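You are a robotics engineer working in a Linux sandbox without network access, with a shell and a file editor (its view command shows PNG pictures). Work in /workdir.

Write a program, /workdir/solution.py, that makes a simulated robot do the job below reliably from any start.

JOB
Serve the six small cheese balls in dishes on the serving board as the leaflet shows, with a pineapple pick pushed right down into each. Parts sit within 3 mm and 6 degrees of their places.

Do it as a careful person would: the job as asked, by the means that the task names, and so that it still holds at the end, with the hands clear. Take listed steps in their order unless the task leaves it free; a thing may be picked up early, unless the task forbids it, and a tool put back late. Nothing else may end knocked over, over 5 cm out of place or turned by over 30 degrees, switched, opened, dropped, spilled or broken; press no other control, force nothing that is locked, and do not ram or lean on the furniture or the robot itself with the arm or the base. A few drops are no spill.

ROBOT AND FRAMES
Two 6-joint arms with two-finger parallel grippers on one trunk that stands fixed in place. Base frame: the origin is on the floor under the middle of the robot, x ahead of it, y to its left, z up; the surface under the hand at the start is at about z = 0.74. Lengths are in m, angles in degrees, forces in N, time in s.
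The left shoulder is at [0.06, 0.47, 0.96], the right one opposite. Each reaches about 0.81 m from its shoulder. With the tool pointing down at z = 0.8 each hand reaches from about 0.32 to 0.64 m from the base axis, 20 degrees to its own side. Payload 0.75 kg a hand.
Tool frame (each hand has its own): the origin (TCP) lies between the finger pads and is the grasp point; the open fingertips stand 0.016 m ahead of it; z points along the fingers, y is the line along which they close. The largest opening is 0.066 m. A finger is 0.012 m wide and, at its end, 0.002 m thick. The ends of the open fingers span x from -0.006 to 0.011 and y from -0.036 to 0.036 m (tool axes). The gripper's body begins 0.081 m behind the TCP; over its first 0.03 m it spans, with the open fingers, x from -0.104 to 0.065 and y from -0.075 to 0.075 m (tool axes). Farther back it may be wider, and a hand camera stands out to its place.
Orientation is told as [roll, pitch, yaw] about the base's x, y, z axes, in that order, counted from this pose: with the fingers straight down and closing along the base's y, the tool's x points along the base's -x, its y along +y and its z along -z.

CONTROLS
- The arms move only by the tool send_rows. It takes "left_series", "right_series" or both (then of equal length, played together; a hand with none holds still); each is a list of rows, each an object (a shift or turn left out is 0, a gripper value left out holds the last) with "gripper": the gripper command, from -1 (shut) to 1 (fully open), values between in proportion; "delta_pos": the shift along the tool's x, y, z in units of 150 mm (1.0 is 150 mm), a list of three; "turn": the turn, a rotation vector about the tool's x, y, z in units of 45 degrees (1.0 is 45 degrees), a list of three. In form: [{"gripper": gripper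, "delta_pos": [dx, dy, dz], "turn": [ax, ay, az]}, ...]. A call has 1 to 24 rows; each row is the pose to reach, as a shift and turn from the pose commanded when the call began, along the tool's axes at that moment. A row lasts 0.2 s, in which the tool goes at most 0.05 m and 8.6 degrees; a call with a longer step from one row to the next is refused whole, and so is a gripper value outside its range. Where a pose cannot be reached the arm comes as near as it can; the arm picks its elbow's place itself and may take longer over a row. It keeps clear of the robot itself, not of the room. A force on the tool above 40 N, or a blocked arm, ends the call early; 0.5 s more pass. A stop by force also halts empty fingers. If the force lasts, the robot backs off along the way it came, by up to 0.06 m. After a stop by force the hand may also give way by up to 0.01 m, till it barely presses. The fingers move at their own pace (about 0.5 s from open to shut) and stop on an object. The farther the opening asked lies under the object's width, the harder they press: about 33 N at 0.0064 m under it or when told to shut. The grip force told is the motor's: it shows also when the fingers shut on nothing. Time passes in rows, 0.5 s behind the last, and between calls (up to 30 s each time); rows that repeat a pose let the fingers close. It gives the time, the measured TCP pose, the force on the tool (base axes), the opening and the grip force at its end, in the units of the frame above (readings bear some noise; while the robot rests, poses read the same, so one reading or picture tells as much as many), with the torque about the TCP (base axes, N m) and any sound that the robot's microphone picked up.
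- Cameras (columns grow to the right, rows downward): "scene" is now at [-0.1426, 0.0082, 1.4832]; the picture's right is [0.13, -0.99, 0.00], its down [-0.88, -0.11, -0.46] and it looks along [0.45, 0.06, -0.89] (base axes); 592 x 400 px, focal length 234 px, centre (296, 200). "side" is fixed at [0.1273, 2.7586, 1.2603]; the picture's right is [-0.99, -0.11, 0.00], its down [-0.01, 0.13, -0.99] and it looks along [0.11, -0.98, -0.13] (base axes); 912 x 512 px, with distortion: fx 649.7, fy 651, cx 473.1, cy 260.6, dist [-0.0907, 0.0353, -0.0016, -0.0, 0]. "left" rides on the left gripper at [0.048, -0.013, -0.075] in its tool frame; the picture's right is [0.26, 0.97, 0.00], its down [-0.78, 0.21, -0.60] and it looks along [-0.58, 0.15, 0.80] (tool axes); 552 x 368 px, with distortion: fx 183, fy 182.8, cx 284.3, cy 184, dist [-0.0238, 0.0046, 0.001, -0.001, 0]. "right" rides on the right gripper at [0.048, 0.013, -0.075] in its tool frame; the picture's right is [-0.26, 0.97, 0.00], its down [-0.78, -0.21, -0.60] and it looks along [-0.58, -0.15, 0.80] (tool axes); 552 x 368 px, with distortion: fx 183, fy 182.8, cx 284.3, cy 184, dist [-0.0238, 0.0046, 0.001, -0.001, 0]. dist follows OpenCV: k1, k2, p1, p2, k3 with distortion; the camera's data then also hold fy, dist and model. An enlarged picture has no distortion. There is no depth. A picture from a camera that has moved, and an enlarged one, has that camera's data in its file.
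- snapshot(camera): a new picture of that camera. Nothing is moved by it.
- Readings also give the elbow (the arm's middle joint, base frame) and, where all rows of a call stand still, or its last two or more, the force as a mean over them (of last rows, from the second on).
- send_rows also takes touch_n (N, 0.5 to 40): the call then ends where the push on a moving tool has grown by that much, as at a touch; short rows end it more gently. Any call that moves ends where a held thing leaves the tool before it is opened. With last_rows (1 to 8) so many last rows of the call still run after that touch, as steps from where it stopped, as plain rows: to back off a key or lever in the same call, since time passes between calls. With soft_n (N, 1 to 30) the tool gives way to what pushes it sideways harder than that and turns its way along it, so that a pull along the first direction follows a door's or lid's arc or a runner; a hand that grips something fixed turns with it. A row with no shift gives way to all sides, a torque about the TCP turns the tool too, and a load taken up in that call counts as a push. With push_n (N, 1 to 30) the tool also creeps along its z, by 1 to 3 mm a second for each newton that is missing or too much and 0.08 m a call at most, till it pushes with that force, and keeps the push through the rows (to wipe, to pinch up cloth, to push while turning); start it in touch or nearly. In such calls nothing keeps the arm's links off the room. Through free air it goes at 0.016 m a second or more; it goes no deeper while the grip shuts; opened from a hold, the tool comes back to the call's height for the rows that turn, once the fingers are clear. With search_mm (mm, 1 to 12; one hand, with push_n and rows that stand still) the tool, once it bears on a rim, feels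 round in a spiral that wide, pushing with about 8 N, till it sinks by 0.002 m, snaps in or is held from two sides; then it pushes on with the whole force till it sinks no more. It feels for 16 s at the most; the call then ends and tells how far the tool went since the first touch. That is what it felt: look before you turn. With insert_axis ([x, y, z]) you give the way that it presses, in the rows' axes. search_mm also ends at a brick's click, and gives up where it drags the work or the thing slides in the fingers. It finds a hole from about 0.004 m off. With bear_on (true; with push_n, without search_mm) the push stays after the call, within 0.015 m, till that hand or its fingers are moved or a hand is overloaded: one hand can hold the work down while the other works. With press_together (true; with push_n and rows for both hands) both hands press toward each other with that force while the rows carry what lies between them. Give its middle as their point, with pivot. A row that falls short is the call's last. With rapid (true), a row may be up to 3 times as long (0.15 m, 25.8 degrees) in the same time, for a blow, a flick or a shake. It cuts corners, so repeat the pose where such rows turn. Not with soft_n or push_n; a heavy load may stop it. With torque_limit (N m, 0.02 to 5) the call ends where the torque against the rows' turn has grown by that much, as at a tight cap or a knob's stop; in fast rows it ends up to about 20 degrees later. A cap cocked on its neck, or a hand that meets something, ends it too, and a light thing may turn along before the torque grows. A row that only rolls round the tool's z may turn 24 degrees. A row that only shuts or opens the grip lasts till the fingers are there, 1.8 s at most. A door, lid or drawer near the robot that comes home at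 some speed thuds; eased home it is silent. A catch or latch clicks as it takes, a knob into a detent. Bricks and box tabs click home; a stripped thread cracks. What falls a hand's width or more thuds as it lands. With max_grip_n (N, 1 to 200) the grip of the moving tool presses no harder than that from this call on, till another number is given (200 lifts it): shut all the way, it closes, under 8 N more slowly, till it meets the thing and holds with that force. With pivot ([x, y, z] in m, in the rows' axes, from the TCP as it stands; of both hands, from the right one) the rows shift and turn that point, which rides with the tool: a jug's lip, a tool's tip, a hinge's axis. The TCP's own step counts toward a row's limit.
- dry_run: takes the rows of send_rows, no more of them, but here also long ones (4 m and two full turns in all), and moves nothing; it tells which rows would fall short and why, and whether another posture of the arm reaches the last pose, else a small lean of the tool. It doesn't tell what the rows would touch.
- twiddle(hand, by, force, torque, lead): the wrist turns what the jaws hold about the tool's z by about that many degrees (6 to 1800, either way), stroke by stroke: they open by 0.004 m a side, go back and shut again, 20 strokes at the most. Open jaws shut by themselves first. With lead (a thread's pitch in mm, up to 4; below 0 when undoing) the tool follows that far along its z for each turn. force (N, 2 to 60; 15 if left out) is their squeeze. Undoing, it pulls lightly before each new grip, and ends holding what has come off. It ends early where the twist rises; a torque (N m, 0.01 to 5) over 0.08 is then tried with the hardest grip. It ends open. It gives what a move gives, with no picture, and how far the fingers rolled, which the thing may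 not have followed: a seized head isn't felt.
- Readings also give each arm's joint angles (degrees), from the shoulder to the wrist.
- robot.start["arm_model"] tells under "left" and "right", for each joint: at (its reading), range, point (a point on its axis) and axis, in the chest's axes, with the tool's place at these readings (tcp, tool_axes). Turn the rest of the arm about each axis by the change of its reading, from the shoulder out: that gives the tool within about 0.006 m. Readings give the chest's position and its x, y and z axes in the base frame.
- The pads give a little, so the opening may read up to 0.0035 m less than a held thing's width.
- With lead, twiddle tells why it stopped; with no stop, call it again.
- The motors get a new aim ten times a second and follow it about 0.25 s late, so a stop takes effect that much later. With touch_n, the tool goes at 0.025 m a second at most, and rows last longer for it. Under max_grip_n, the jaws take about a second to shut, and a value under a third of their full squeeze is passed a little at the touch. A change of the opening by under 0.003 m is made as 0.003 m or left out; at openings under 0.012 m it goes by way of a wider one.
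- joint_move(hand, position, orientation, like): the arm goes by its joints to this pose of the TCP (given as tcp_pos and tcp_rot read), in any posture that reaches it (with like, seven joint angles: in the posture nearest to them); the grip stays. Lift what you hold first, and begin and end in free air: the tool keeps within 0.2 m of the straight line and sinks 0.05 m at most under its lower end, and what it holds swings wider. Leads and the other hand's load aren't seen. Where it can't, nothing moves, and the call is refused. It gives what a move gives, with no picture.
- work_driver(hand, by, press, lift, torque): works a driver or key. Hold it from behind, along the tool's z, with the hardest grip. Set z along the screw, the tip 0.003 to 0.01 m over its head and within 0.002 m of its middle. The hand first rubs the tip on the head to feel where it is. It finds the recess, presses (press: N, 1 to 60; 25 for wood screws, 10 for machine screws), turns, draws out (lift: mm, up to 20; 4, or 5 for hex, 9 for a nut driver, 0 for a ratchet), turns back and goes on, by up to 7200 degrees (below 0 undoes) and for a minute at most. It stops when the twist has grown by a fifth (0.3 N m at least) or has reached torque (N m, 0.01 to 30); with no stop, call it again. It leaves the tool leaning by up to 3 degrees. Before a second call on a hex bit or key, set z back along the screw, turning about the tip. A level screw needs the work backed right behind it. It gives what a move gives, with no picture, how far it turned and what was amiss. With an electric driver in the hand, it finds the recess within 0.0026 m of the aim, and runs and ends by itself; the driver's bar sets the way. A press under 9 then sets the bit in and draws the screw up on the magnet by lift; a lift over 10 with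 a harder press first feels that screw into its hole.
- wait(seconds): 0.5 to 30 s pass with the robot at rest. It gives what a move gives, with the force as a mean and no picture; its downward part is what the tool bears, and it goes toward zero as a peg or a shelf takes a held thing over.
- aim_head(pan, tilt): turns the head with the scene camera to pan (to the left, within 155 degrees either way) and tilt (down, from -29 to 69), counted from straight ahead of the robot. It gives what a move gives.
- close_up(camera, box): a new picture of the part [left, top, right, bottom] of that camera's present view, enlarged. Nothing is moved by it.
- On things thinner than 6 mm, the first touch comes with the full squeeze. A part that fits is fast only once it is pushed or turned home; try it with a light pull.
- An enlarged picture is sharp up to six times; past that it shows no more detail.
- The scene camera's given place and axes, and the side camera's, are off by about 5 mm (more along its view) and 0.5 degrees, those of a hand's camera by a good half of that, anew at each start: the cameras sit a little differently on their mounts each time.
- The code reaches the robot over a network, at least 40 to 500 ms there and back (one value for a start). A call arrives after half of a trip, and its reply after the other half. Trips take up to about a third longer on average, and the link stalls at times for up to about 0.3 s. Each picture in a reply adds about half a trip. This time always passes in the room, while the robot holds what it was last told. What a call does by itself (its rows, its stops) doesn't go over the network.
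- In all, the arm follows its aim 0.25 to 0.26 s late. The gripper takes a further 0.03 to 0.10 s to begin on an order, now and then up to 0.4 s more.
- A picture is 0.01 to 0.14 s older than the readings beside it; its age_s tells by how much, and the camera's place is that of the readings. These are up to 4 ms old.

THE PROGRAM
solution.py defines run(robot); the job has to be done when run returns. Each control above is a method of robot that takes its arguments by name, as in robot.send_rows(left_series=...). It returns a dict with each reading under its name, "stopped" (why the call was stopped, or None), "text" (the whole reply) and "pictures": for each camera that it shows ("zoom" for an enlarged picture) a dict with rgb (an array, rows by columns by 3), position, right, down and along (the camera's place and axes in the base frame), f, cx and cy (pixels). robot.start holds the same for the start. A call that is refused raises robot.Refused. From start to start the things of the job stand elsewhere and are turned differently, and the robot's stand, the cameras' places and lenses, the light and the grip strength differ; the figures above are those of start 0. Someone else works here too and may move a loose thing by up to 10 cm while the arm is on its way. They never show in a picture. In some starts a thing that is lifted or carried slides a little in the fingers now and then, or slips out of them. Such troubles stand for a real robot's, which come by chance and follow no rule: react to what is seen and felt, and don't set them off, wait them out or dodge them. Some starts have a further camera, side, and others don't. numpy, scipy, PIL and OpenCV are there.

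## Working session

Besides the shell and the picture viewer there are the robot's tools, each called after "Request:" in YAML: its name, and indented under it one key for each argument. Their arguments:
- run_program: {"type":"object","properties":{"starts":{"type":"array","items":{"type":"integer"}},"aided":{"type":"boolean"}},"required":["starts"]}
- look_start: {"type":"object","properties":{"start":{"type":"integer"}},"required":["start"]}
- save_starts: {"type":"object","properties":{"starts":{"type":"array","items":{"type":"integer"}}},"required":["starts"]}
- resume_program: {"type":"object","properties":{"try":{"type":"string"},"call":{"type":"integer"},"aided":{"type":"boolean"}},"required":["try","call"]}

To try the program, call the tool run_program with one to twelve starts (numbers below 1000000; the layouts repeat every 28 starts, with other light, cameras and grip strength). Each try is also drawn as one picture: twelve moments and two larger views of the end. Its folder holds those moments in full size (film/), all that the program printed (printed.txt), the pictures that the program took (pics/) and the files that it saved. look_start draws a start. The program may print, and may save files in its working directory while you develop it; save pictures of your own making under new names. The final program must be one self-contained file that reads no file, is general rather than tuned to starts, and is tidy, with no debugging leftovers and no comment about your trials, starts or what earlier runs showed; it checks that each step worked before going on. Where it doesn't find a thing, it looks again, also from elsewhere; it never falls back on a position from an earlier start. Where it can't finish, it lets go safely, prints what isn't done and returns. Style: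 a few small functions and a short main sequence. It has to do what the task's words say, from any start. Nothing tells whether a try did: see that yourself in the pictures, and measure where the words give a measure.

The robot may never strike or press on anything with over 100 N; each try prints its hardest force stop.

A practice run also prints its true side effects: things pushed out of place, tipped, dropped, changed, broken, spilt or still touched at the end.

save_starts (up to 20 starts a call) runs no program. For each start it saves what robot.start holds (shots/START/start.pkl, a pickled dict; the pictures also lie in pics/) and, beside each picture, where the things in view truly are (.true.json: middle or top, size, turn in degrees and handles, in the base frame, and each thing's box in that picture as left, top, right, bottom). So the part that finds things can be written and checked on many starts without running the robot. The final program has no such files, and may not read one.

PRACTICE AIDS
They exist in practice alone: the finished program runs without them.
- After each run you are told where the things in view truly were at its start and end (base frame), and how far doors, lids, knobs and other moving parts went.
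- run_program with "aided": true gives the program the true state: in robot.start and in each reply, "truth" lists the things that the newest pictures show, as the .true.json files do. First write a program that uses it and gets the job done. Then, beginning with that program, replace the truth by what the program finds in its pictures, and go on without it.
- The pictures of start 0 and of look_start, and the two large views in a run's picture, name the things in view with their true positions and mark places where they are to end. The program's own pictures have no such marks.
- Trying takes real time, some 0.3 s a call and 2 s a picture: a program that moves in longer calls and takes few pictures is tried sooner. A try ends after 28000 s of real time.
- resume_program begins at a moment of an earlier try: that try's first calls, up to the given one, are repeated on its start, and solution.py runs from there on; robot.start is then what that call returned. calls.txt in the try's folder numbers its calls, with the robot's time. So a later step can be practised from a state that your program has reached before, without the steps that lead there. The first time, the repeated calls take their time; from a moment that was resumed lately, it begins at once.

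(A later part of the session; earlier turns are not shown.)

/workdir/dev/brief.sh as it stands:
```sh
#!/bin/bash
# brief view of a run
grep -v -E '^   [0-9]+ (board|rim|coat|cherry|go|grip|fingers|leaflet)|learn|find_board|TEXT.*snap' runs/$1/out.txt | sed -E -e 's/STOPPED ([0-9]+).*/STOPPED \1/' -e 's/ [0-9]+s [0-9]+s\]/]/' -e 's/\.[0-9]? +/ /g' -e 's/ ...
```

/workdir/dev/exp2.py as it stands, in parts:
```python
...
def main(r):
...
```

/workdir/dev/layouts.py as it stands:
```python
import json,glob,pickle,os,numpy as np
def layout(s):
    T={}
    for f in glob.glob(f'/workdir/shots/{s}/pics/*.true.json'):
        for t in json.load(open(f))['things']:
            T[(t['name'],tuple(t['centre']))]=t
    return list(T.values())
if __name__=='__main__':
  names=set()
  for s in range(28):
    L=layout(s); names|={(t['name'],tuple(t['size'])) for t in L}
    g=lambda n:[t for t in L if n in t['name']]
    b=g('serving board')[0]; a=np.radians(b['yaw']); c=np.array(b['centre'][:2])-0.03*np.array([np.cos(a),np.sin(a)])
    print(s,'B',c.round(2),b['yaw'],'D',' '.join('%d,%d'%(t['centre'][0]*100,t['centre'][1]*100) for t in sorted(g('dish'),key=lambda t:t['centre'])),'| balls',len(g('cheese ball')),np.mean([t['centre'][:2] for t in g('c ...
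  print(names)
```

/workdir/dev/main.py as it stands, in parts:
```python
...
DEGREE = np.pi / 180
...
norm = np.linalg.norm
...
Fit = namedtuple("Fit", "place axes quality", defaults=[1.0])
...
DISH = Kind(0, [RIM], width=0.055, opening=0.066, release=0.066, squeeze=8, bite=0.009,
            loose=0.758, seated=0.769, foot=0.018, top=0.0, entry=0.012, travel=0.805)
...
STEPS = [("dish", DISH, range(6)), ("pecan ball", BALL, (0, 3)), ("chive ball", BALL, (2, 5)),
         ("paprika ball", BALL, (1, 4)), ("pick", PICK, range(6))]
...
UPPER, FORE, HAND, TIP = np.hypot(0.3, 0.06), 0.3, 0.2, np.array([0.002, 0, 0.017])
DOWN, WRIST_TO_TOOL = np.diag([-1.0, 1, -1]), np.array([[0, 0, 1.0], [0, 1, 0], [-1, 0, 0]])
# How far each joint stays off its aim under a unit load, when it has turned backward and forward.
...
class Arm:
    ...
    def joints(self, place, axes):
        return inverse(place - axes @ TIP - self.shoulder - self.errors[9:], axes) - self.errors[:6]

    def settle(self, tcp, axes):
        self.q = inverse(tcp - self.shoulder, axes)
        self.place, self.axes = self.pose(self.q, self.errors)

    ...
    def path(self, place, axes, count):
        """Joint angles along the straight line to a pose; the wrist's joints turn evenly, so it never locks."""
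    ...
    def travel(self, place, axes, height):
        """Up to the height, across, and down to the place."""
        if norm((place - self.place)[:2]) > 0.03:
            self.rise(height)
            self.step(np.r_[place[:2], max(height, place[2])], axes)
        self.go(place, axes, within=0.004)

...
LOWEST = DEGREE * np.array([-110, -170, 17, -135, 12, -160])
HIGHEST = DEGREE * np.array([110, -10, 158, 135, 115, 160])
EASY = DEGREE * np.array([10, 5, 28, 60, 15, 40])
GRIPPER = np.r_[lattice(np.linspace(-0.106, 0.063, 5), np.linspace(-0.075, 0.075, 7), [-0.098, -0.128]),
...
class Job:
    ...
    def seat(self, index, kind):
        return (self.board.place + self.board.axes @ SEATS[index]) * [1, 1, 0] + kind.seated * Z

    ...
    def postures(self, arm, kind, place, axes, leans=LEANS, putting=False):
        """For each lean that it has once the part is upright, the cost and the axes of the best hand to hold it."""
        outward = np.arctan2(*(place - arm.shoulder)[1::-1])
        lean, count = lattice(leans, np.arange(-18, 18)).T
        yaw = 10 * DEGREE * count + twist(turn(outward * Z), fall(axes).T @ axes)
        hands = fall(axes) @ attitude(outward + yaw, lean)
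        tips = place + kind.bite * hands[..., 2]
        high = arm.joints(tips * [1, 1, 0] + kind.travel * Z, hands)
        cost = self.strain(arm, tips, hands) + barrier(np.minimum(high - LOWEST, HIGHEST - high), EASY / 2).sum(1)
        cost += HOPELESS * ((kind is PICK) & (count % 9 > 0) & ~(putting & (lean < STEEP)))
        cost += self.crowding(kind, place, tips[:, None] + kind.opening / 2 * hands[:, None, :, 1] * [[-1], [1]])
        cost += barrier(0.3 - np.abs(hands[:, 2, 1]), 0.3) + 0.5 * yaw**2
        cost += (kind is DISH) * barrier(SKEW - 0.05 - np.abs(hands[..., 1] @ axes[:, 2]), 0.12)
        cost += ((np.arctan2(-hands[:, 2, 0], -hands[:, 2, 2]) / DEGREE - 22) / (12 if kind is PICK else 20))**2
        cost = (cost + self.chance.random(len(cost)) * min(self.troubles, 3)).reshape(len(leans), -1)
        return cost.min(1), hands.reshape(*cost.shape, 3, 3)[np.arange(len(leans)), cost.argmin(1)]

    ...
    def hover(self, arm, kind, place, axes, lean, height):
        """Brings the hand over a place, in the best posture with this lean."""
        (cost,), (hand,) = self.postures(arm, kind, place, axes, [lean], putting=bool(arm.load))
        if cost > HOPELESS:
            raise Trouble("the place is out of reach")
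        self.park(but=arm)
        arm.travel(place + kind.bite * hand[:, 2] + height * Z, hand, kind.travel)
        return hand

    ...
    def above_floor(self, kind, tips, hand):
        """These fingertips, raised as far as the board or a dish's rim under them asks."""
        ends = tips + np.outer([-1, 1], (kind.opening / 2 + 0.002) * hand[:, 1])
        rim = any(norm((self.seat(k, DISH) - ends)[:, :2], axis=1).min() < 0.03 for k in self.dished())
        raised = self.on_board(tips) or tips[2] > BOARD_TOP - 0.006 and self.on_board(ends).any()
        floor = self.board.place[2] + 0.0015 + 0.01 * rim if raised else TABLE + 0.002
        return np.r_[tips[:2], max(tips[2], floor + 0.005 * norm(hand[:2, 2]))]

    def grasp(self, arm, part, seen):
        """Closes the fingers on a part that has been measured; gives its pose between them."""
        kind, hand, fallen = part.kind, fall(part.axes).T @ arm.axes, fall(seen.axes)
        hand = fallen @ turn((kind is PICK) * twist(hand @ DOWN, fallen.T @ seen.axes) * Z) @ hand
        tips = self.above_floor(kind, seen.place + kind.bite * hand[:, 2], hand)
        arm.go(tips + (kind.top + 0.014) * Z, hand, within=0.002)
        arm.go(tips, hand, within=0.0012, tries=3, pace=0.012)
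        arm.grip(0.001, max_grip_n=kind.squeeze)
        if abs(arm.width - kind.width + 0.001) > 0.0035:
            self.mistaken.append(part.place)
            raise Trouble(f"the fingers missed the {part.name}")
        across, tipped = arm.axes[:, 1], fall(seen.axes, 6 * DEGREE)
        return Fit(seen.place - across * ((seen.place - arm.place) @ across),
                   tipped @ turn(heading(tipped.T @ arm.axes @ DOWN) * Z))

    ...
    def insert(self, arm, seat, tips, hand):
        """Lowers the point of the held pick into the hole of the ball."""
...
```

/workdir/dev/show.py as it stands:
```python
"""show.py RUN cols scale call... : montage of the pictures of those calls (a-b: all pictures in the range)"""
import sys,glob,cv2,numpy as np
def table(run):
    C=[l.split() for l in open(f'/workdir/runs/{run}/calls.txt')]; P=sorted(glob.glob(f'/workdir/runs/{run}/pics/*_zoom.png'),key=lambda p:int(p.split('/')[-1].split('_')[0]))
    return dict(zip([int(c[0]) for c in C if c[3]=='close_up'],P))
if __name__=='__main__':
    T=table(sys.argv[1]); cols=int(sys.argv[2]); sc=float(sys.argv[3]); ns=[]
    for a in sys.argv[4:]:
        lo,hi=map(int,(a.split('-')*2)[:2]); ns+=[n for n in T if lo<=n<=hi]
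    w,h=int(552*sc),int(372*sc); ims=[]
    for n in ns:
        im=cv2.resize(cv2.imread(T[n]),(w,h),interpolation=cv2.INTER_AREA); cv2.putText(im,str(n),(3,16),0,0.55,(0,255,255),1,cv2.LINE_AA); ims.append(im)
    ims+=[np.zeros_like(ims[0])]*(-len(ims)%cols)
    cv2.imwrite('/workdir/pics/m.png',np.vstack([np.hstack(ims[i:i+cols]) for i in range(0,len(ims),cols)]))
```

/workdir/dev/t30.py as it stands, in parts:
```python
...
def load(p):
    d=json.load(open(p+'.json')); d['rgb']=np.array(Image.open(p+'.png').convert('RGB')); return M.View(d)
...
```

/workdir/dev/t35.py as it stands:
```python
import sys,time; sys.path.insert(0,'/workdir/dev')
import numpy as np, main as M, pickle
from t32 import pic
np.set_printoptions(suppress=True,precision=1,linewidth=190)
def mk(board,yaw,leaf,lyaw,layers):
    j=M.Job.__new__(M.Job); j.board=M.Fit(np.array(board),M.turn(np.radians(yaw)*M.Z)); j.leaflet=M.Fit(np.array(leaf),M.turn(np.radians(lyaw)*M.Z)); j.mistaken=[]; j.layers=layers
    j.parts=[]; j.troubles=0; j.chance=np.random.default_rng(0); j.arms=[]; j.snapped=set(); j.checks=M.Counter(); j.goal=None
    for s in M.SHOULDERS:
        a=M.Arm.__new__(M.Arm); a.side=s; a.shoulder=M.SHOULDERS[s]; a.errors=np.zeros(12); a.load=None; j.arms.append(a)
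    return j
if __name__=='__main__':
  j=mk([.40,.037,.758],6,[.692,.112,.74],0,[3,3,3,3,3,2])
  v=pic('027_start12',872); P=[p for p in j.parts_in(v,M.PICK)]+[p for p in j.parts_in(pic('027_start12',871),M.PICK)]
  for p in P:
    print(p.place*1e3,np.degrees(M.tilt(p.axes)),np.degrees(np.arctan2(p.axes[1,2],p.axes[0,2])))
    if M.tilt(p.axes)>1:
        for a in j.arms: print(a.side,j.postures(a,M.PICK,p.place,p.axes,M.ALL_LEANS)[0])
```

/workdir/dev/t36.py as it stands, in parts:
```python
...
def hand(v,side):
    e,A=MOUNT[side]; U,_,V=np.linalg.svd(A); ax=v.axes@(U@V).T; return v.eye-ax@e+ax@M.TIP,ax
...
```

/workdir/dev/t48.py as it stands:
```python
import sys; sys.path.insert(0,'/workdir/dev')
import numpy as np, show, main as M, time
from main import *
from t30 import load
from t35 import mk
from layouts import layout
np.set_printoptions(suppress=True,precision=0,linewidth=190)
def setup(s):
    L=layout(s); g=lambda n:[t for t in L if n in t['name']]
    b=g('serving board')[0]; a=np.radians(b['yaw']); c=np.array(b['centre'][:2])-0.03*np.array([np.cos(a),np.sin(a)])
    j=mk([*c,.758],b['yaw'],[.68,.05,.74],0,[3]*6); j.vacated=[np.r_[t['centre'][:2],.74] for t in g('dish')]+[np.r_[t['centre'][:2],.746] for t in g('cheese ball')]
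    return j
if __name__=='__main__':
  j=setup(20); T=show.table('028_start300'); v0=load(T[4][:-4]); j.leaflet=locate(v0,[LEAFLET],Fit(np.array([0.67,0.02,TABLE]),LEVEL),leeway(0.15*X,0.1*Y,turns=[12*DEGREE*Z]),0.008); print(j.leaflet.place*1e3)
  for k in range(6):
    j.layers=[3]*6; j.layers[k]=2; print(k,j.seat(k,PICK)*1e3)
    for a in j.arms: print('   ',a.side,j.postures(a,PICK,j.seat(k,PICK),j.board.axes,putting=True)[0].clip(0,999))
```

Request:
run_program:
  starts: [281,300]
  aided: true

```text
start 281: the program ran to its end; ended at 1529 s after 774 calls; force stops 0; side effects: none; picture: runs/029_start281/film.png
truly, at the start (base frame, m): serving board middle [0.43, 0.02, 0.749], turned -90.0 degrees; tasting dish middle [0.293, 0.33, 0.749], turned 49.0 degrees; pecan cheese ball middle [0.328, -0.196, 0.762], turned -99.0 degrees; tasting dish middle [0.281, 0.08, 0.749], turned -31.0 degrees; chive cheese ball middle [0.399, -0.207, 0.762], turned -99.0 degrees; tasting dish middle [0.44, 0.309, 0.749], turned -9.0 degrees; paprika cheese ball middle [0.317, -0.263, 0.762], turned -99.0 degrees; tasting dish middle [0.415, 0.226, 0.749], turned -15.0 degrees; paprika cheese ball middle [0.307, -0.33, 0.762], turned -99.0 degrees; tasting dish middle [0.565, 0.276, 0.749], turned -79.0 degrees; pecan cheese ball middle [0.378, -0.341, 0.762], turned -99.0 degrees; tasting dish middle [0.577, 0.118, 0.749], turned -41.0 degrees; chive cheese ball middle [0.388, -0.274, 0.762], turned -99.0 degrees; pineapple pick middle [0.557, -0.166, 0.775], turned -82.0 degrees; pineapple pick middle [0.564, -0.211, 0.775], turned -82.0 degrees; pineapple pick middle [0.57, -0.255, 0.775], turned -82.0 degrees
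truly, at the end (base frame, m): serving board middle [0.43, 0.02, 0.749], turned -90.0 degrees; tasting dish middle [0.391, 0.051, 0.76], turned 95.0 degrees; pecan cheese ball middle [0.392, 0.128, 0.775], turned -40.0 degrees; tasting dish middle [0.468, 0.128, 0.76], turned 19.0 degrees; chive cheese ball middle [0.466, -0.028, 0.775], turned -54.0 degrees; tasting dish middle [0.391, -0.027, 0.76], turned -89.0 degrees; paprika cheese ball middle [0.467, 0.127, 0.775], turned -130.0 degrees; tasting dish middle [0.468, 0.049, 0.76], turned 4.0 degrees; paprika cheese ball middle [0.391, -0.027, 0.775], turned -138.0 degrees; tasting dish middle [0.391, 0.128, 0.76], turned -128.0 degrees; pecan cheese ball middle [0.468, 0.049, 0.775], turned -18.0 degrees; tasting dish middle [0.467, -0.029, 0.76], turned -54.0 degrees; chive cheese ball middle [0.39, 0.05, 0.775], turned -18.0 degrees; pineapple pick middle [0.468, 0.049, 0.805], turned 0.0 degrees; pineapple pick middle [0.39, 0.05, 0.805], turned 0.0 degrees; pineapple pick middle [0.391, -0.027, 0.805], turned 0.0 degrees

start 300: the program ran to its end; ended at 722 s after 312 calls; force stops 0; side effects: none; picture: runs/029_start300/film.png
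truly, at the start (base frame, m): serving board middle [0.486, 0.053, 0.749], turned 133.0 degrees; tasting dish middle [0.366, 0.434, 0.749], turned 146.0 degrees; pecan cheese ball middle [0.367, -0.214, 0.762], turned -92.0 degrees; tasting dish middle [0.375, 0.338, 0.749], turned 171.0 degrees; chive cheese ball middle [0.439, -0.217, 0.762], turned -92.0 degrees; tasting dish middle [0.58, 0.393, 0.749], turned 163.0 degrees; paprika cheese ball middle [0.364, -0.282, 0.762], turned -92.0 degrees; tasting dish middle [0.5, 0.295, 0.749], turned -90.0 degrees; paprika cheese ball middle [0.361, -0.35, 0.762], turned -92.0 degrees; tasting dish middle [0.779, 0.367, 0.749], turned 112.0 degrees; pecan cheese ball middle [0.433, -0.353, 0.762], turned -92.0 degrees; tasting dish middle [0.598, 0.306, 0.749], turned 78.0 degrees; chive cheese ball middle [0.436, -0.285, 0.762], turned -92.0 degrees; pineapple pick middle [0.605, -0.219, 0.775], turned -109.0 degrees; pineapple pick middle [0.591, -0.262, 0.775], turned -109.0 degrees; pineapple pick middle [0.576, -0.304, 0.775], turned -109.0 degrees
truly, at the end (base frame, m): serving board middle [0.486, 0.053, 0.749], turned 133.0 degrees; tasting dish middle [0.479, 0.114, 0.76], turned 70.0 degrees; pecan cheese ball middle [0.367, -0.214, 0.762], turned -92.0 degrees; tasting dish middle [0.478, 0.006, 0.76], turned -165.0 degrees; chive cheese ball middle [0.439, -0.217, 0.762], turned -92.0 degrees; tasting dish middle [0.531, -0.05, 0.76], turned 116.0 degrees; paprika cheese ball middle [0.364, -0.282, 0.762], turned -92.0 degrees; tasting dish middle [0.533, 0.059, 0.76], turned -125.0 degrees; paprika cheese ball middle [0.361, -0.35, 0.762], turned -92.0 degrees; tasting dish middle [0.779, 0.355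, 0.749], turned 113.0 degrees; pecan cheese ball middle [0.433, -0.353, 0.762], turned -92.0 degrees; tasting dish middle [0.587, 0.001, 0.76], turned 31.0 degrees; chive cheese ball middle [0.436, -0.285, 0.762], turned -92.0 degrees; pineapple pick middle [0.605, -0.219, 0.775], turned -109.0 degrees; pineapple pick middle [0.591, -0.262, 0.775], turned -109.0 degrees; pineapple pick middle [0.576, -0.304, 0.775], turned -109.0 degrees
```

```bash
cd /workdir; cp dev/main_v8.py solution.py; bash dev/brief.sh 029_start300 | tail -50; echo; bash dev/brief.sh 029_start281 | grep -E "Trouble|END|served|Not done"
```

```text
[87] left dish [573 386 758 ] lean 20 seat 5 goal 1[106] right dish [419 56 769 ] lean 25 seat 1 goal 1 [133] m 0.25
[133] left dish [494 289 758 ] lean 20 seat 2 goal 2 [160] m 0.26
[160] left dish [369 332 758 ] lean 20 seat 3 goal 3 [184] m 0.04
[184] left dish [360 428 758 ] lean 25 seat 4 goal 4 [208] m 0.10
[208] left dish [769 360 758 ] lean 50 seat 5 goal 5
*    STOPPED 217
* Trouble: stopped in row 7 (left hand): the held thing left the tool; the commanded pose is now the measured one
* [227] survey dish(769,348,758,98)
* [227] NO MOVE
* Trouble: no hand can bring the dish to its seat
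* [231] survey dish(769,348,758,73)
* [231] NO MOVE
* Trouble: no hand can bring the dish to its seat
* [235] survey dish(769,348,758,48)
* [235] NO MOVE
* Trouble: no hand can bring the dish to its seat
*    238 tipped q0.91 [760 344 766 ] tilt 2 az 25
*    238 tipped q0.55 [228 425 758.8] tilt 86 az 143
* [239] survey dish(760,344,766,90)
[239] left dish [760 344 766 ] lean 45 seat 5 goal 5
*    TEXT 244 left hand out of reach, approached as far as the arm can: row 5 (row 5: joint 2 at its end (1 is at the shoulder); short by 0.008 m and 0 degrees)
* Trouble: the hand cannot go there
*    253 tipped q0.90 [760 344 766.4] tilt 2 az 37
*    253 tipped q0.55 [228 426 758.8] tilt 86 az 143
* [254] survey dish(759,344,766,89)
[254] left dish [760 344 766.4] lean 45 seat 5 goal 5
*    TEXT 259 left hand out of reach, approached as far as the arm can: row 5 (row 5: joint 2 at its end (1 is at the shoulder); short by 0.01 m and 0 degrees)
* Trouble: the hand cannot go there
*    268 tipped q0.90 [760 344 766.4] tilt 2 az 42
*    268 tipped q0.55 [228 426 758.8] tilt 86 az 143
*    268 tipped q0.46 [681 -19 765.2] tilt 40 az -22
* [269] survey dish(759,344,766,89)
[269] left dish [760 344 766.4] lean 50 seat 5 goal 5
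*    TEXT 276 left hand out of reach, approached as far as the arm can: row 3 (row 3: joint 2 at its end (1 is at the shoulder); short by 0.008 m and 0 degrees)
* Trouble: the hand cannot go there
*    285 tipped q0.90 [760 344 766.4] tilt 2 az 41
*    285 tipped q0.54 [228 425 758.8] tilt 86 az 143
*    285 tipped q0.46 [681 -19 765.2] tilt 40 az -22
* [286] survey dish(759,344,766,89)
[286] left dish [760 344 766.4] lean 45 seat 5 goal 5
*    TEXT 291 left hand out of reach, approached as far as the arm can: row 5 (row 5: joint 2 at its end (1 is at the shoulder); short by 0.009 m and 0 degrees)
* Trouble: the hand cannot go there
*    300 tipped q0.89 [760 344 766.4] tilt 2 az 36
*    300 tipped q0.55 [228 425 758.8] tilt 86 az 143
* [301] survey dish(759,344,766,89)
[301] left dish [760 344 766.4] lean 45 seat 5 goal 5
*    TEXT 306 left hand out of reach, approached as far as the arm can: row 5 (row 5: joint 2 at its end (1 is at the shoulder); short by 0.01 m and 0 degrees)
* Trouble: the hand cannot go there
* Not done: dish on 1 seats, and what follows.
* END calls 312 sim 722 real 716

* All six are served.
* END calls 774 sim 1529 real 1506
```

```bash
cd /workdir; awk '/^\[208 /,/^\[227 /' runs/029_start300/out.txt | cut -c1-260; grep learn runs/029_start300/out.txt | grep left | tail -1; python3 - <<'E'
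import pickle,numpy as np
L=pickle.load(open('/workdir/runs/029_start300/log.pkl','rb'))
for n in range(208,221):
    a,k,r=L[n-1]
    if a=='send_rows': print(n,len(k['left_series']),r['left_tcp_pos'],r['left_tcp_rot'],r['left_wrist_force'],r['left_grip_width'],r['left_grip_force'],r['left_joint angles'])
    else: print(n,a,[(t['centre'],t['tilt']) for t in r.get('truth',[]) if 'dish' in t['name'] and t['centre'][0]>.7])
import sys; sys.path.insert(0,'/workdir/dev'); from layouts import layout
for s in range(28):
    d=[(round(float(np.hypot(t['centre'][0]-.06,abs(t['centre'][1])-.47)),3),t['name'][:5],t['centre'][:2]) for t in layout(s) if any(w in t['name'] for w in('dish','cheese ball','pineapple pick'))]
    print(s,sorted(d)[-1],end=' | ')
E
ls -d runs/*_start{20,48,76,104,216} 2>/dev/null; python3 dev/show.py 029_start300 3 0.95 208-238
```

```text
[208 412s 380s] misfit 0.10 [1, 1, 1, 1, 0, 0]
[208 412s 380s] choose left dish [769.7 360.3 758. ] lean 50 seat 5 goal 5
   211 grip 66.0 -> 65.6 at [776.  359.9 810.4] q [ -7. -17.  36.  -7.  25.   7.]
   212 rim q0.98 d[ 5.   3.6 -0.8] turn[0. 0. 0.] | true [779. 367. 758.] err [-4.3 -3.1 -0.8] tilt 0 yaw 112.0
   212 rim q0.98 d[ 0.  0. -0.] turn[0. 0. 0.] | true [779. 367. 758.] err [-4.3 -3.1 -0.8] tilt 0 yaw 112.0
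   212 rim q0.99 d[ 0.3 -0.   0.4] turn[-0.   1.5  0. ] | true [779. 367. 758.] err [-4.  -3.1 -0.4] tilt 0 yaw 112.0
   214 go x1 miss [-0.6  0.8  0.4]
   215 grip 1.0 -> 54.5 at [780.7 363.6 751.5] q [-7. -9. 30. -8. 22.  9.]
   STOPPED 217 time: 432.2 | left_tcp_pos: [0.7802, 0.3757, 0.8099] | left_tcp_rot: [-1.2, -46.3, -9.3] | left_wrist_force: [15.0, -1.5, -0.7] | left_ft_torque: [0.02, 0.36, -0.04] | left_grip_width: 0.04 | left_grip_force: 0.1 | left_joint angles: [6.6, 64.1,
Trouble: stopped in row 7 (left hand): the held thing left the tool; the commanded pose is now the measured one
   218 grip 47.0 -> 47.0 at [780.6 362.8 803.8] q [ -7. -15.  32.  -7.  27.   8.]
[224 448s 412s] find_board (array([499.7,  26.9, 758. ]), np.float64(133.5), 0.92)
   225 fingers q0.88 d[ 5.8  0.6 -6.3] turn[ 0.   0.  -0.1] 
   225 rim q0.99 d[-0.1 -0.6  0. ] turn[0. 0. 0.] | true [587.   1. 769.] err [-0.3 -4.7 -6.3] tilt 0 yaw 31.0
   225 rim q0.99 d[-1.   0.3  0. ] turn[0. 0. 0.] | true [531. -50. 769.] err [-0.5 -5.  -6.3] tilt 0 yaw 116.0
   225 rim q0.99 d[-0.4  1.3  0. ] turn[0. 0. 0.] | true [533.  59. 769.] err [-0.2 -4.1 -6.3] tilt 0 yaw -125.0
   225 rim q0.99 d[-1.   0.6  0. ] turn[0. 0. 0.] | true [478.   6. 769.] err [-1.1 -4.  -6.3] tilt 0 yaw -165.0
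   225 rim q1.00 d[-0.9 -0.4  0. ] turn[0. 0. 0.] | true [479. 114. 769.] err [-0.4 -4.1 -6.3] tilt 0 yaw 70.0
[227 448s 418s] survey dish(769,348,758,98)
[29 67s 56s] learn ('left', array([8.3, 1.3, 1.1, 1.2, 1.4, 1.6, 0.8]), array([-0.9,  0. ,  0.3,  2.5, -3.3, -2.2,  0.1,  0.3, -0. ]), array([-15.9,  -2.9,   1.5]))
208 close_up [([0.779, 0.367, 0.749], 0)]
209 19 [0.7316, 0.3341, 0.8183] [-2.2, -41.0, -11.3] [-2.3, 0.9, 3.4] 0.0656 0.2 [10.7, 54.3, 0.0, 58.7, 5.8, 26.1, -5.7]
210 9 [0.775, 0.3731, 0.8153] [-1.3, -46.7, -8.9] [-2.0, -0.2, -2.2] 0.0656 0.0 [7.0, 61.8, 0.0, 46.9, 6.4, 24.8, -7.2]
211 1 [0.7754, 0.3728, 0.8158] [-1.6, -46.8, -8.6] [3.7, -0.6, -0.9] 0.0656 0.0 [7.0, 61.8, 0.0, 46.9, 6.6, 24.7, -7.2]
212 close_up [([0.779, 0.367, 0.749], 0)]
213 7 [0.7805, 0.3753, 0.771] [-1.5, -46.7, -8.7] [4.9, -0.9, -1.3] 0.0656 0.0 [6.7, 68.6, 0.0, 42.2, 7.6, 22.8, -8.5]
214 6 [0.7804, 0.3766, 0.7573] [-1.6, -46.7, -8.5] [2.0, -0.5, -1.5] 0.0656 0.1 [6.6, 70.3, 0.0, 41.4, 7.9, 21.9, -8.7]
215 1 [0.7802, 0.3766, 0.7571] [-1.6, -46.5, -8.5] [-6.2, 0.3, 0.1] 0.0545 7.4 [6.6, 70.3, 0.0, 41.3, 7.9, 22.2, -8.7]
216 7 [0.7802, 0.3762, 0.7841] [-1.4, -46.3, -8.8] [-1.3, 1.3, -2.2] 0.0545 7.4 [6.6, 67.0, 0.0, 42.5, 7.1, 24.5, -8.0]
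217 7 [0.7802, 0.3757, 0.8099] [-1.2, -46.3, -9.3] [15.0, -1.5, -0.7] 0.04 0.1 [6.6, 64.1, 0.0, 43.3, 7.0, 26.6, -8.2]
218 1 [0.7799, 0.3754, 0.8095] [-1.2, -46.2, -9.3] [-2.6, 0.7, 1.5] 0.047 0.0 [6.6, 64.1, 0.0, 43.2, 7.2, 26.8, -8.3]
219 9 [0.7804, 0.3748, 0.8541] [-1.7, -46.3, -8.9] [14.9, -1.4, -0.2] 0.047 0.0 [6.6, 60.2, 0.0, 42.3, 6.4, 31.5, -7.1]
220 8 [0.7798, 0.3742, 0.8823] [-2.1, -46.0, -8.8] [-0.6, -1.5, -2.3] 0.047 0.2 [6.6, 58.3, 0.0, 40.5, 6.2, 35.6, -6.6]
0 (0.617, 'tasti', [0.659, 0.32]) | 1 (0.625, 'tasti', [0.577, 0.118]) | 2 (0.613, 'pinea', [0.558, -0.113]) | 3 (0.631, 'tasti', [0.652, 0.252]) | 4 (0.621, 'tasti', [0.673, 0.368]) | 5 (0.574, 'pinea', [0.525, -0.134]) | 6 (0.53, 'tasti', [0.579, 0.362]) | 7 (0.574, 'tasti', [0.527, 0.136]) | 8 (0.709, 'tasti', [0.746, 0.291]) | 9 (0.685, 'tasti', [0.722, 0.293]) | 10 (0.563, 'tasti', [0.565, 0.22]) | 11 (0.571, 'tasti', [0.603, 0.295]) | 12 (0.62, 'pinea', [0.609, -0.182]) | 13 (0.675, 'tasti', [0.719, 0.323]) | 14 (0.514, 'tasti', [0.513, 0.227]) | 15 (0.638, 'tasti', [0.644, 0.212]) | 16 (0.57, 'pinea', [0.536, -0.157]) | 17 (0.576, 'pinea', [0.55, -0.167]) | 18 (0.602, 'pinea', [0.559, -0.134]) | 19 (0.521, 'pinea', [0.491, -0.177]) | 20 (0.726, 'tasti', [0.779, 0.367]) | 21 (0.592, 'pinea', [0.561, -0.154]) | 22 (0.501, 'pinea', [0.458, -0.165]) | 23 (0.557, 'tasti', [0.556, 0.216]) | 24 (0.564, 'pinea', [0.542, -0.177]) | 25 (0.63, 'pinea', [0.607, -0.158]) | 26 (0.562, 'pinea', [0.489, -0.107]) | 27 (0.556, 'pinea', [0.492, -0.12]) | runs/013_start48
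runs/020_start20
runs/025_start20
```

View /workdir/runs/029_start300/film.png

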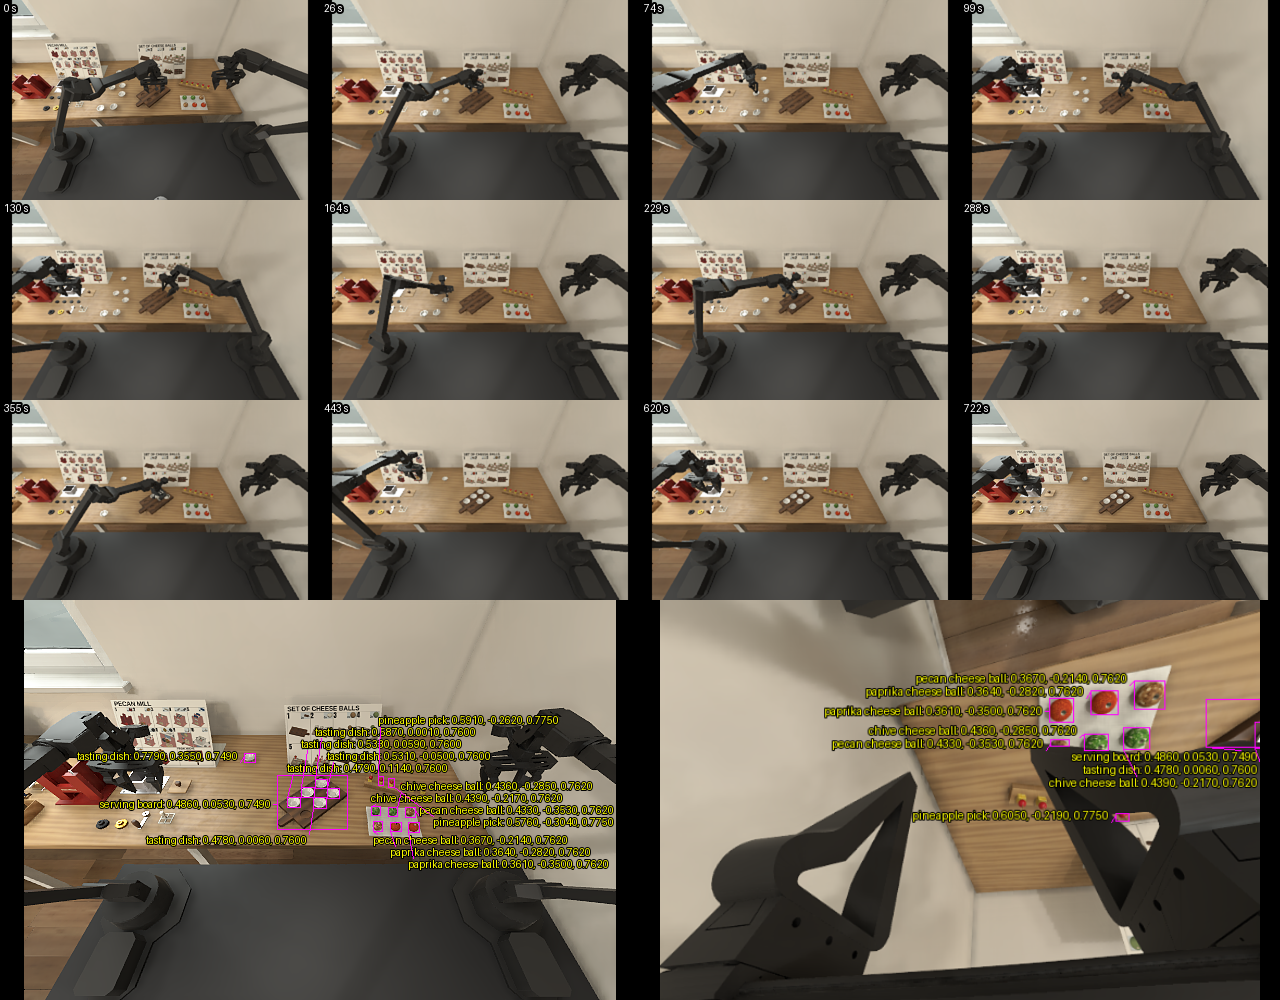

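```bash
cd /workdir; python3 - <<'E'
import pickle,numpy as np
s=pickle.load(open('shots/20/start.pkl','rb'))
for j in s['arm_model']['left']['joints'] if isinstance(s['arm_model']['left'],dict) and 'joints' in s['arm_model']['left'] else [s['arm_model']['left']]: print(j)
L=pickle.load(open('/workdir/runs/029_start300/log.pkl','rb'))
for n in list(range(240,246)):
    a,k,r=L[n-1]
    if a=='send_rows': print(n,len(k['left_series']),r['left_tcp_pos'],r['left_tcp_rot'],r['left_joint angles'])
E
awk '/^\[239 .*choose/,/^Trouble/' runs/029_start300/out.txt | cut -c1-200 | head; grep -A8 -E "choose left dish \[7[0-9][0-9]" runs/0{13,20,25}_start{48,20}/out.txt 2>/dev/null | grep -E "choose|grip 1" | cut -c1-170
cat > dev/t52.py <<'E'
import sys; sys.path.insert(0,'/workdir/dev')
from t48 import *
np.set_printoptions(precision=1)
j=setup(20); j.leaflet=Fit(np.array([.673,-.061,.74]),LEVEL); j.layers=[1,1,1,1,1,0]
a=j.arms[0]; a.errors=np.r_[np.radians([-0.9,0,.3,2.5,-3.3,-2.2,.1,.3,0]),-.0159,-.0029,.0015]
LE=DEGREE*np.arange(35,66,5)
for p in([.7697,.3603,.758],[.769,.348,.758],[.775,.352,.758],[.79,.36,.758]):
    c,h=j.postures(a,DISH,np.array(p),LEVEL,LE); print(p,c); print(np.degrees(a.joints(p+DISH.bite*h[...,2],h))[2:5])
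for k in range(6):
    j.layers=[1]*6; j.layers[k]=0; print(k,j.postures(a,DISH,j.seat(k,DISH),j.board.axes,LE)[0])
E
python3 dev/t52.py
```

```text
{'at': [56.92, 39.96, 0.0, 44.77, 0.17, 96.23, 56.57], 'range': [[-175.0, 175.0], [-104.0, 70.0], [0.0, 0.0], [2.0, 178.0], [-175.0, 175.0], [-105.0, 126.0], [-175.0, 175.0]], 'point': [[0.06, 0.47, -0.0481], [0.06, 0.47, 0.0], [0.06, 0.47, 0.0], [0.1901, 0.2703, 0.1917], [0.2988, 0.1035, 0.2101], [0.3531, 0.02, 0.2193], [0.3519, 0.0213, 0.1146]], 'axis': [[0.0, 0.0, -1.0], [0.8379, 0.5459, 0.0], [0.0, 0.0, 0.0], [0.8379, 0.5459, 0.0], [-0.5435, 0.8343, -0.0919], [0.838, 0.5456, -0.0029], [0.0116, -0.0124, 0.9999]], 'slides': [False, False, False, False, False, False, False], 'tcp': [0.3509, 0.0225, 0.0196], 'tool_axes': [[-0.9999, 0.0056, 0.0108], [0.0057, 0.9999, 0.0123], [-0.0108, 0.0124, -0.9999]]}
240 19 [0.5633, 0.4035, 0.9247] [-1.5, -14.5, -7.5] [6.9, 23.2, 0.0, 85.1, 1.9, 57.2, -1.7]
241 18 [0.7659, 0.3547, 0.8253] [-1.6, -41.8, -9.1] [8.7, 61.5, 0.0, 43.3, 3.3, 33.5, -3.1]
242 1 [0.7663, 0.3547, 0.8253] [-1.8, -42.1, -8.8] [8.7, 61.4, 0.0, 43.6, 3.3, 33.0, -2.9]
244 8 [0.7775, 0.3628, 0.779] [-1.6, -41.7, -9.2] [7.8, 70.4, 0.0, 34.4, 4.6, 33.7, -5.0]
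245 1 [0.7776, 0.3628, 0.7788] [-1.7, -41.7, -9.1] [7.8, 70.4, 0.0, 34.4, 4.7, 33.6, -5.0]
[239 448s 476s] choose left dish [760.5 344.6 766. ] lean 45 seat 5 goal 5
   242 grip 66.0 -> 65.9 at [766.6 342.2 818.5] q [ -9. -17.  32.  -3.  33.   3.]
   243 rim q0.98 d[14.6  7.4 -8.8] turn[0. 0. 0.] | true [779. 355. 758.] err [-4.  -3.  -0.8] tilt 0 yaw 113.0
   243 rim q0.98 d[ 0.1  0.  -0.1] turn[0. 0. 0.] | true [779. 355. 758.] err [-3.8 -3.  -0.9] tilt 0 yaw 113.0
   243 rim q0.99 d[ 0.2 -0.   0.4] turn[-0.   1.4  0. ] | true [779. 355. 758.] err [-3.6 -3.  -0.5] tilt 0 yaw 113.0
   TEXT 244 left hand out of reach, approached as far as the arm can: row 5 (row 5: joint 2 at its end (1 is at the shoulder); short by 0.008 m and 0.0 degrees)
Trouble: the hand cannot go there
runs/020_start20/out.txt:[260 659s 718s] choose left dish [765.3 355.  758. ] lean 50 seat 4 goal 4
runs/020_start20/out.txt-   269 grip 1.0 -> 54.5 at [780.6 362.9 754.9] q [-7. -9. 30. -9. 22. 10.]
runs/025_start20/out.txt:[359 911s 857s] choose left dish [765.4 355.8 758. ] lean 50 seat 5 goal 5
runs/025_start20/out.txt-   367 grip 1.0 -> 54.5 at [781.9 361.5 754.1] q [-7. -9. 30. -7. 23.  8.]
[0.7697, 0.3603, 0.758] [514.1 440.9 109.8   7.8 111.4 117.  127. ]
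[[ -7.1  -7.5  25.7  -5.7  29.9   6.5]
 [ -7.  -10.1  33.7  -8.2  19.5   9. ]
 [ -4.  -10.   36.7 -56.8  18.5  64.3]]
[0.769, 0.348, 0.758] [514.1 451.  111.  108.3 111.9 117.8 126.1]
[[ -8.3  -7.1  24.7  -3.8  30.3   3.9]
 [ -8.2  -9.7  33.   -4.8  19.8   5. ]
 [-11.2 -10.2  36.9  47.1  16.3 -53.6]]
[0.775, 0.352, 0.758] [514.2 530.  119.3 111.  213.8 219.2 226.9]
[[ -7.8  -4.6  19.6  -4.4  33.    4.7]
 [ -7.8  -7.9  29.3  -5.7  21.7   6.1]
 [-10.7  -8.7  33.8  41.   17.1 -47.2]]
[0.79, 0.36, 0.758] [514.4 529.9 545.8 335.7 222.3 227.4 234.5]
[[ -17.8    4.    -0.3   40.4  103.5 -104.1]
 [  -6.8   -1.7   16.4   -6.7   28.4    7.5]
 [  -6.7   -4.9   25.9  -10.6   17.2   11.4]]
0 [318.3   3.1   1.9   4.  107.6 113.1 120.5]
1 [108.5   1.8   1.7   3.9 107.3 112.6 119.8]
2 [  0.4   0.9   1.6   2.4   4.4 107.9 113. ]
3 [  0.4   0.9   1.6   2.3   4.4 107.9 113. ]
4 [  0.5   0.9   1.5   2.4   4.6 108.3 113.4]
5 [  0.5   0.9   1.5   2.4   4.5 108.2 113.3]
```

```bash
cd /workdir; python3 - <<'E'
p='dev/main.py'; s=open(p).read()
def rep(a,b):
    global s
    assert s.count(a)==1,(s.count(a),a); s=s.replace(a,b)
rep("HIGHEST = DEGREE * np.array([110, -10, 158, 135, 115, 160])","HIGHEST = DEGREE * np.array([110, -8.5, 158, 135, 115, 160])")
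rep("EASY = DEGREE * np.array([10, 5, 28, 60, 15, 40])","EASY = DEGREE * np.array([10, 6.5, 28, 60, 15, 40])")
rep("""    def settle(self, tcp, axes):
""","""    def grasp_point(self, kind, place, axes):
        \"\"\"Where the fingertips go to hold a part; at the end of the arm's reach they bite only half as deep.\"\"\"
        far = norm((place - self.shoulder)[:2]) > FULL_REACH
        return place + kind.bite / (2 if far else 1) * axes[..., 2]

    def settle(self, tcp, axes):
""")
rep("""DOWN, WRIST_TO_TOOL =""","""FULL_REACH = 0.71  # along the table, from the shoulder
DOWN, WRIST_TO_TOOL =""")
rep("tips = place + kind.bite * hands[..., 2]","tips = arm.grasp_point(kind, place, hands)")
rep("arm.travel(place + kind.bite * hand[:, 2] + height * Z, hand, kind.travel)","arm.travel(arm.grasp_point(kind, place, hand) + height * Z, hand, kind.travel)")
rep("self.above_floor(kind, seen.place + kind.bite * hand[:, 2], hand)","self.above_floor(kind, arm.grasp_point(kind, seen.place, hand), hand)")
open(p,'w').write(s)
E
python3 dev/t52.py | head -16; cat > solution.py <<'E'
import sys; sys.path.insert(0,'/workdir/dev')
import harness
def patch(M,r):
    M.STEPS[:]=[('dish',M.DISH,range(6))]; M.Job.review=lambda j:None
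def run(robot): harness.run(robot,patch)
E
```

```text
[0.7697, 0.3603, 0.758] [471.9 215.7   4.8   5.1 108.5 113.4 120.5]
[[ -7.1  -7.5  25.7  -5.7  29.9   6.5]
 [ -9.8  -9.4  32.3  23.2  22.3 -29.2]
 [ -4.  -10.   36.7 -56.8  18.5  64.3]]
[0.769, 0.348, 0.758] [471.9 318.8   5.3   5.4 108.8 113.9 121. ]
[[ -8.3  -7.1  24.7  -3.8  30.3   3.9]
 [ -8.2  -9.7  33.   -4.8  19.8   5. ]
 [ -5.3  -9.9  36.4 -54.4  17.7  61.2]]
[0.775, 0.352, 0.758] [471.9 459.  108.8   6.4 109.6 115.2 122.7]
[[ -7.8  -4.6  19.6  -4.4  33.    4.7]
 [ -7.8  -7.9  29.3  -5.7  21.7   6.1]
 [ -4.8  -8.3  32.9 -50.   19.2  56.9]]
[0.79, 0.36, 0.758] [472.  481.  466.5 114.9 213.9 218.8 225.7]
[[ -6.8   5.2  -0.3  -5.   43.2   5.7]
 [ -6.8  -1.7  16.4  -6.7  28.4   7.5]
 [ -6.7  -4.9  25.9 -10.6  17.2  11.4]]
```

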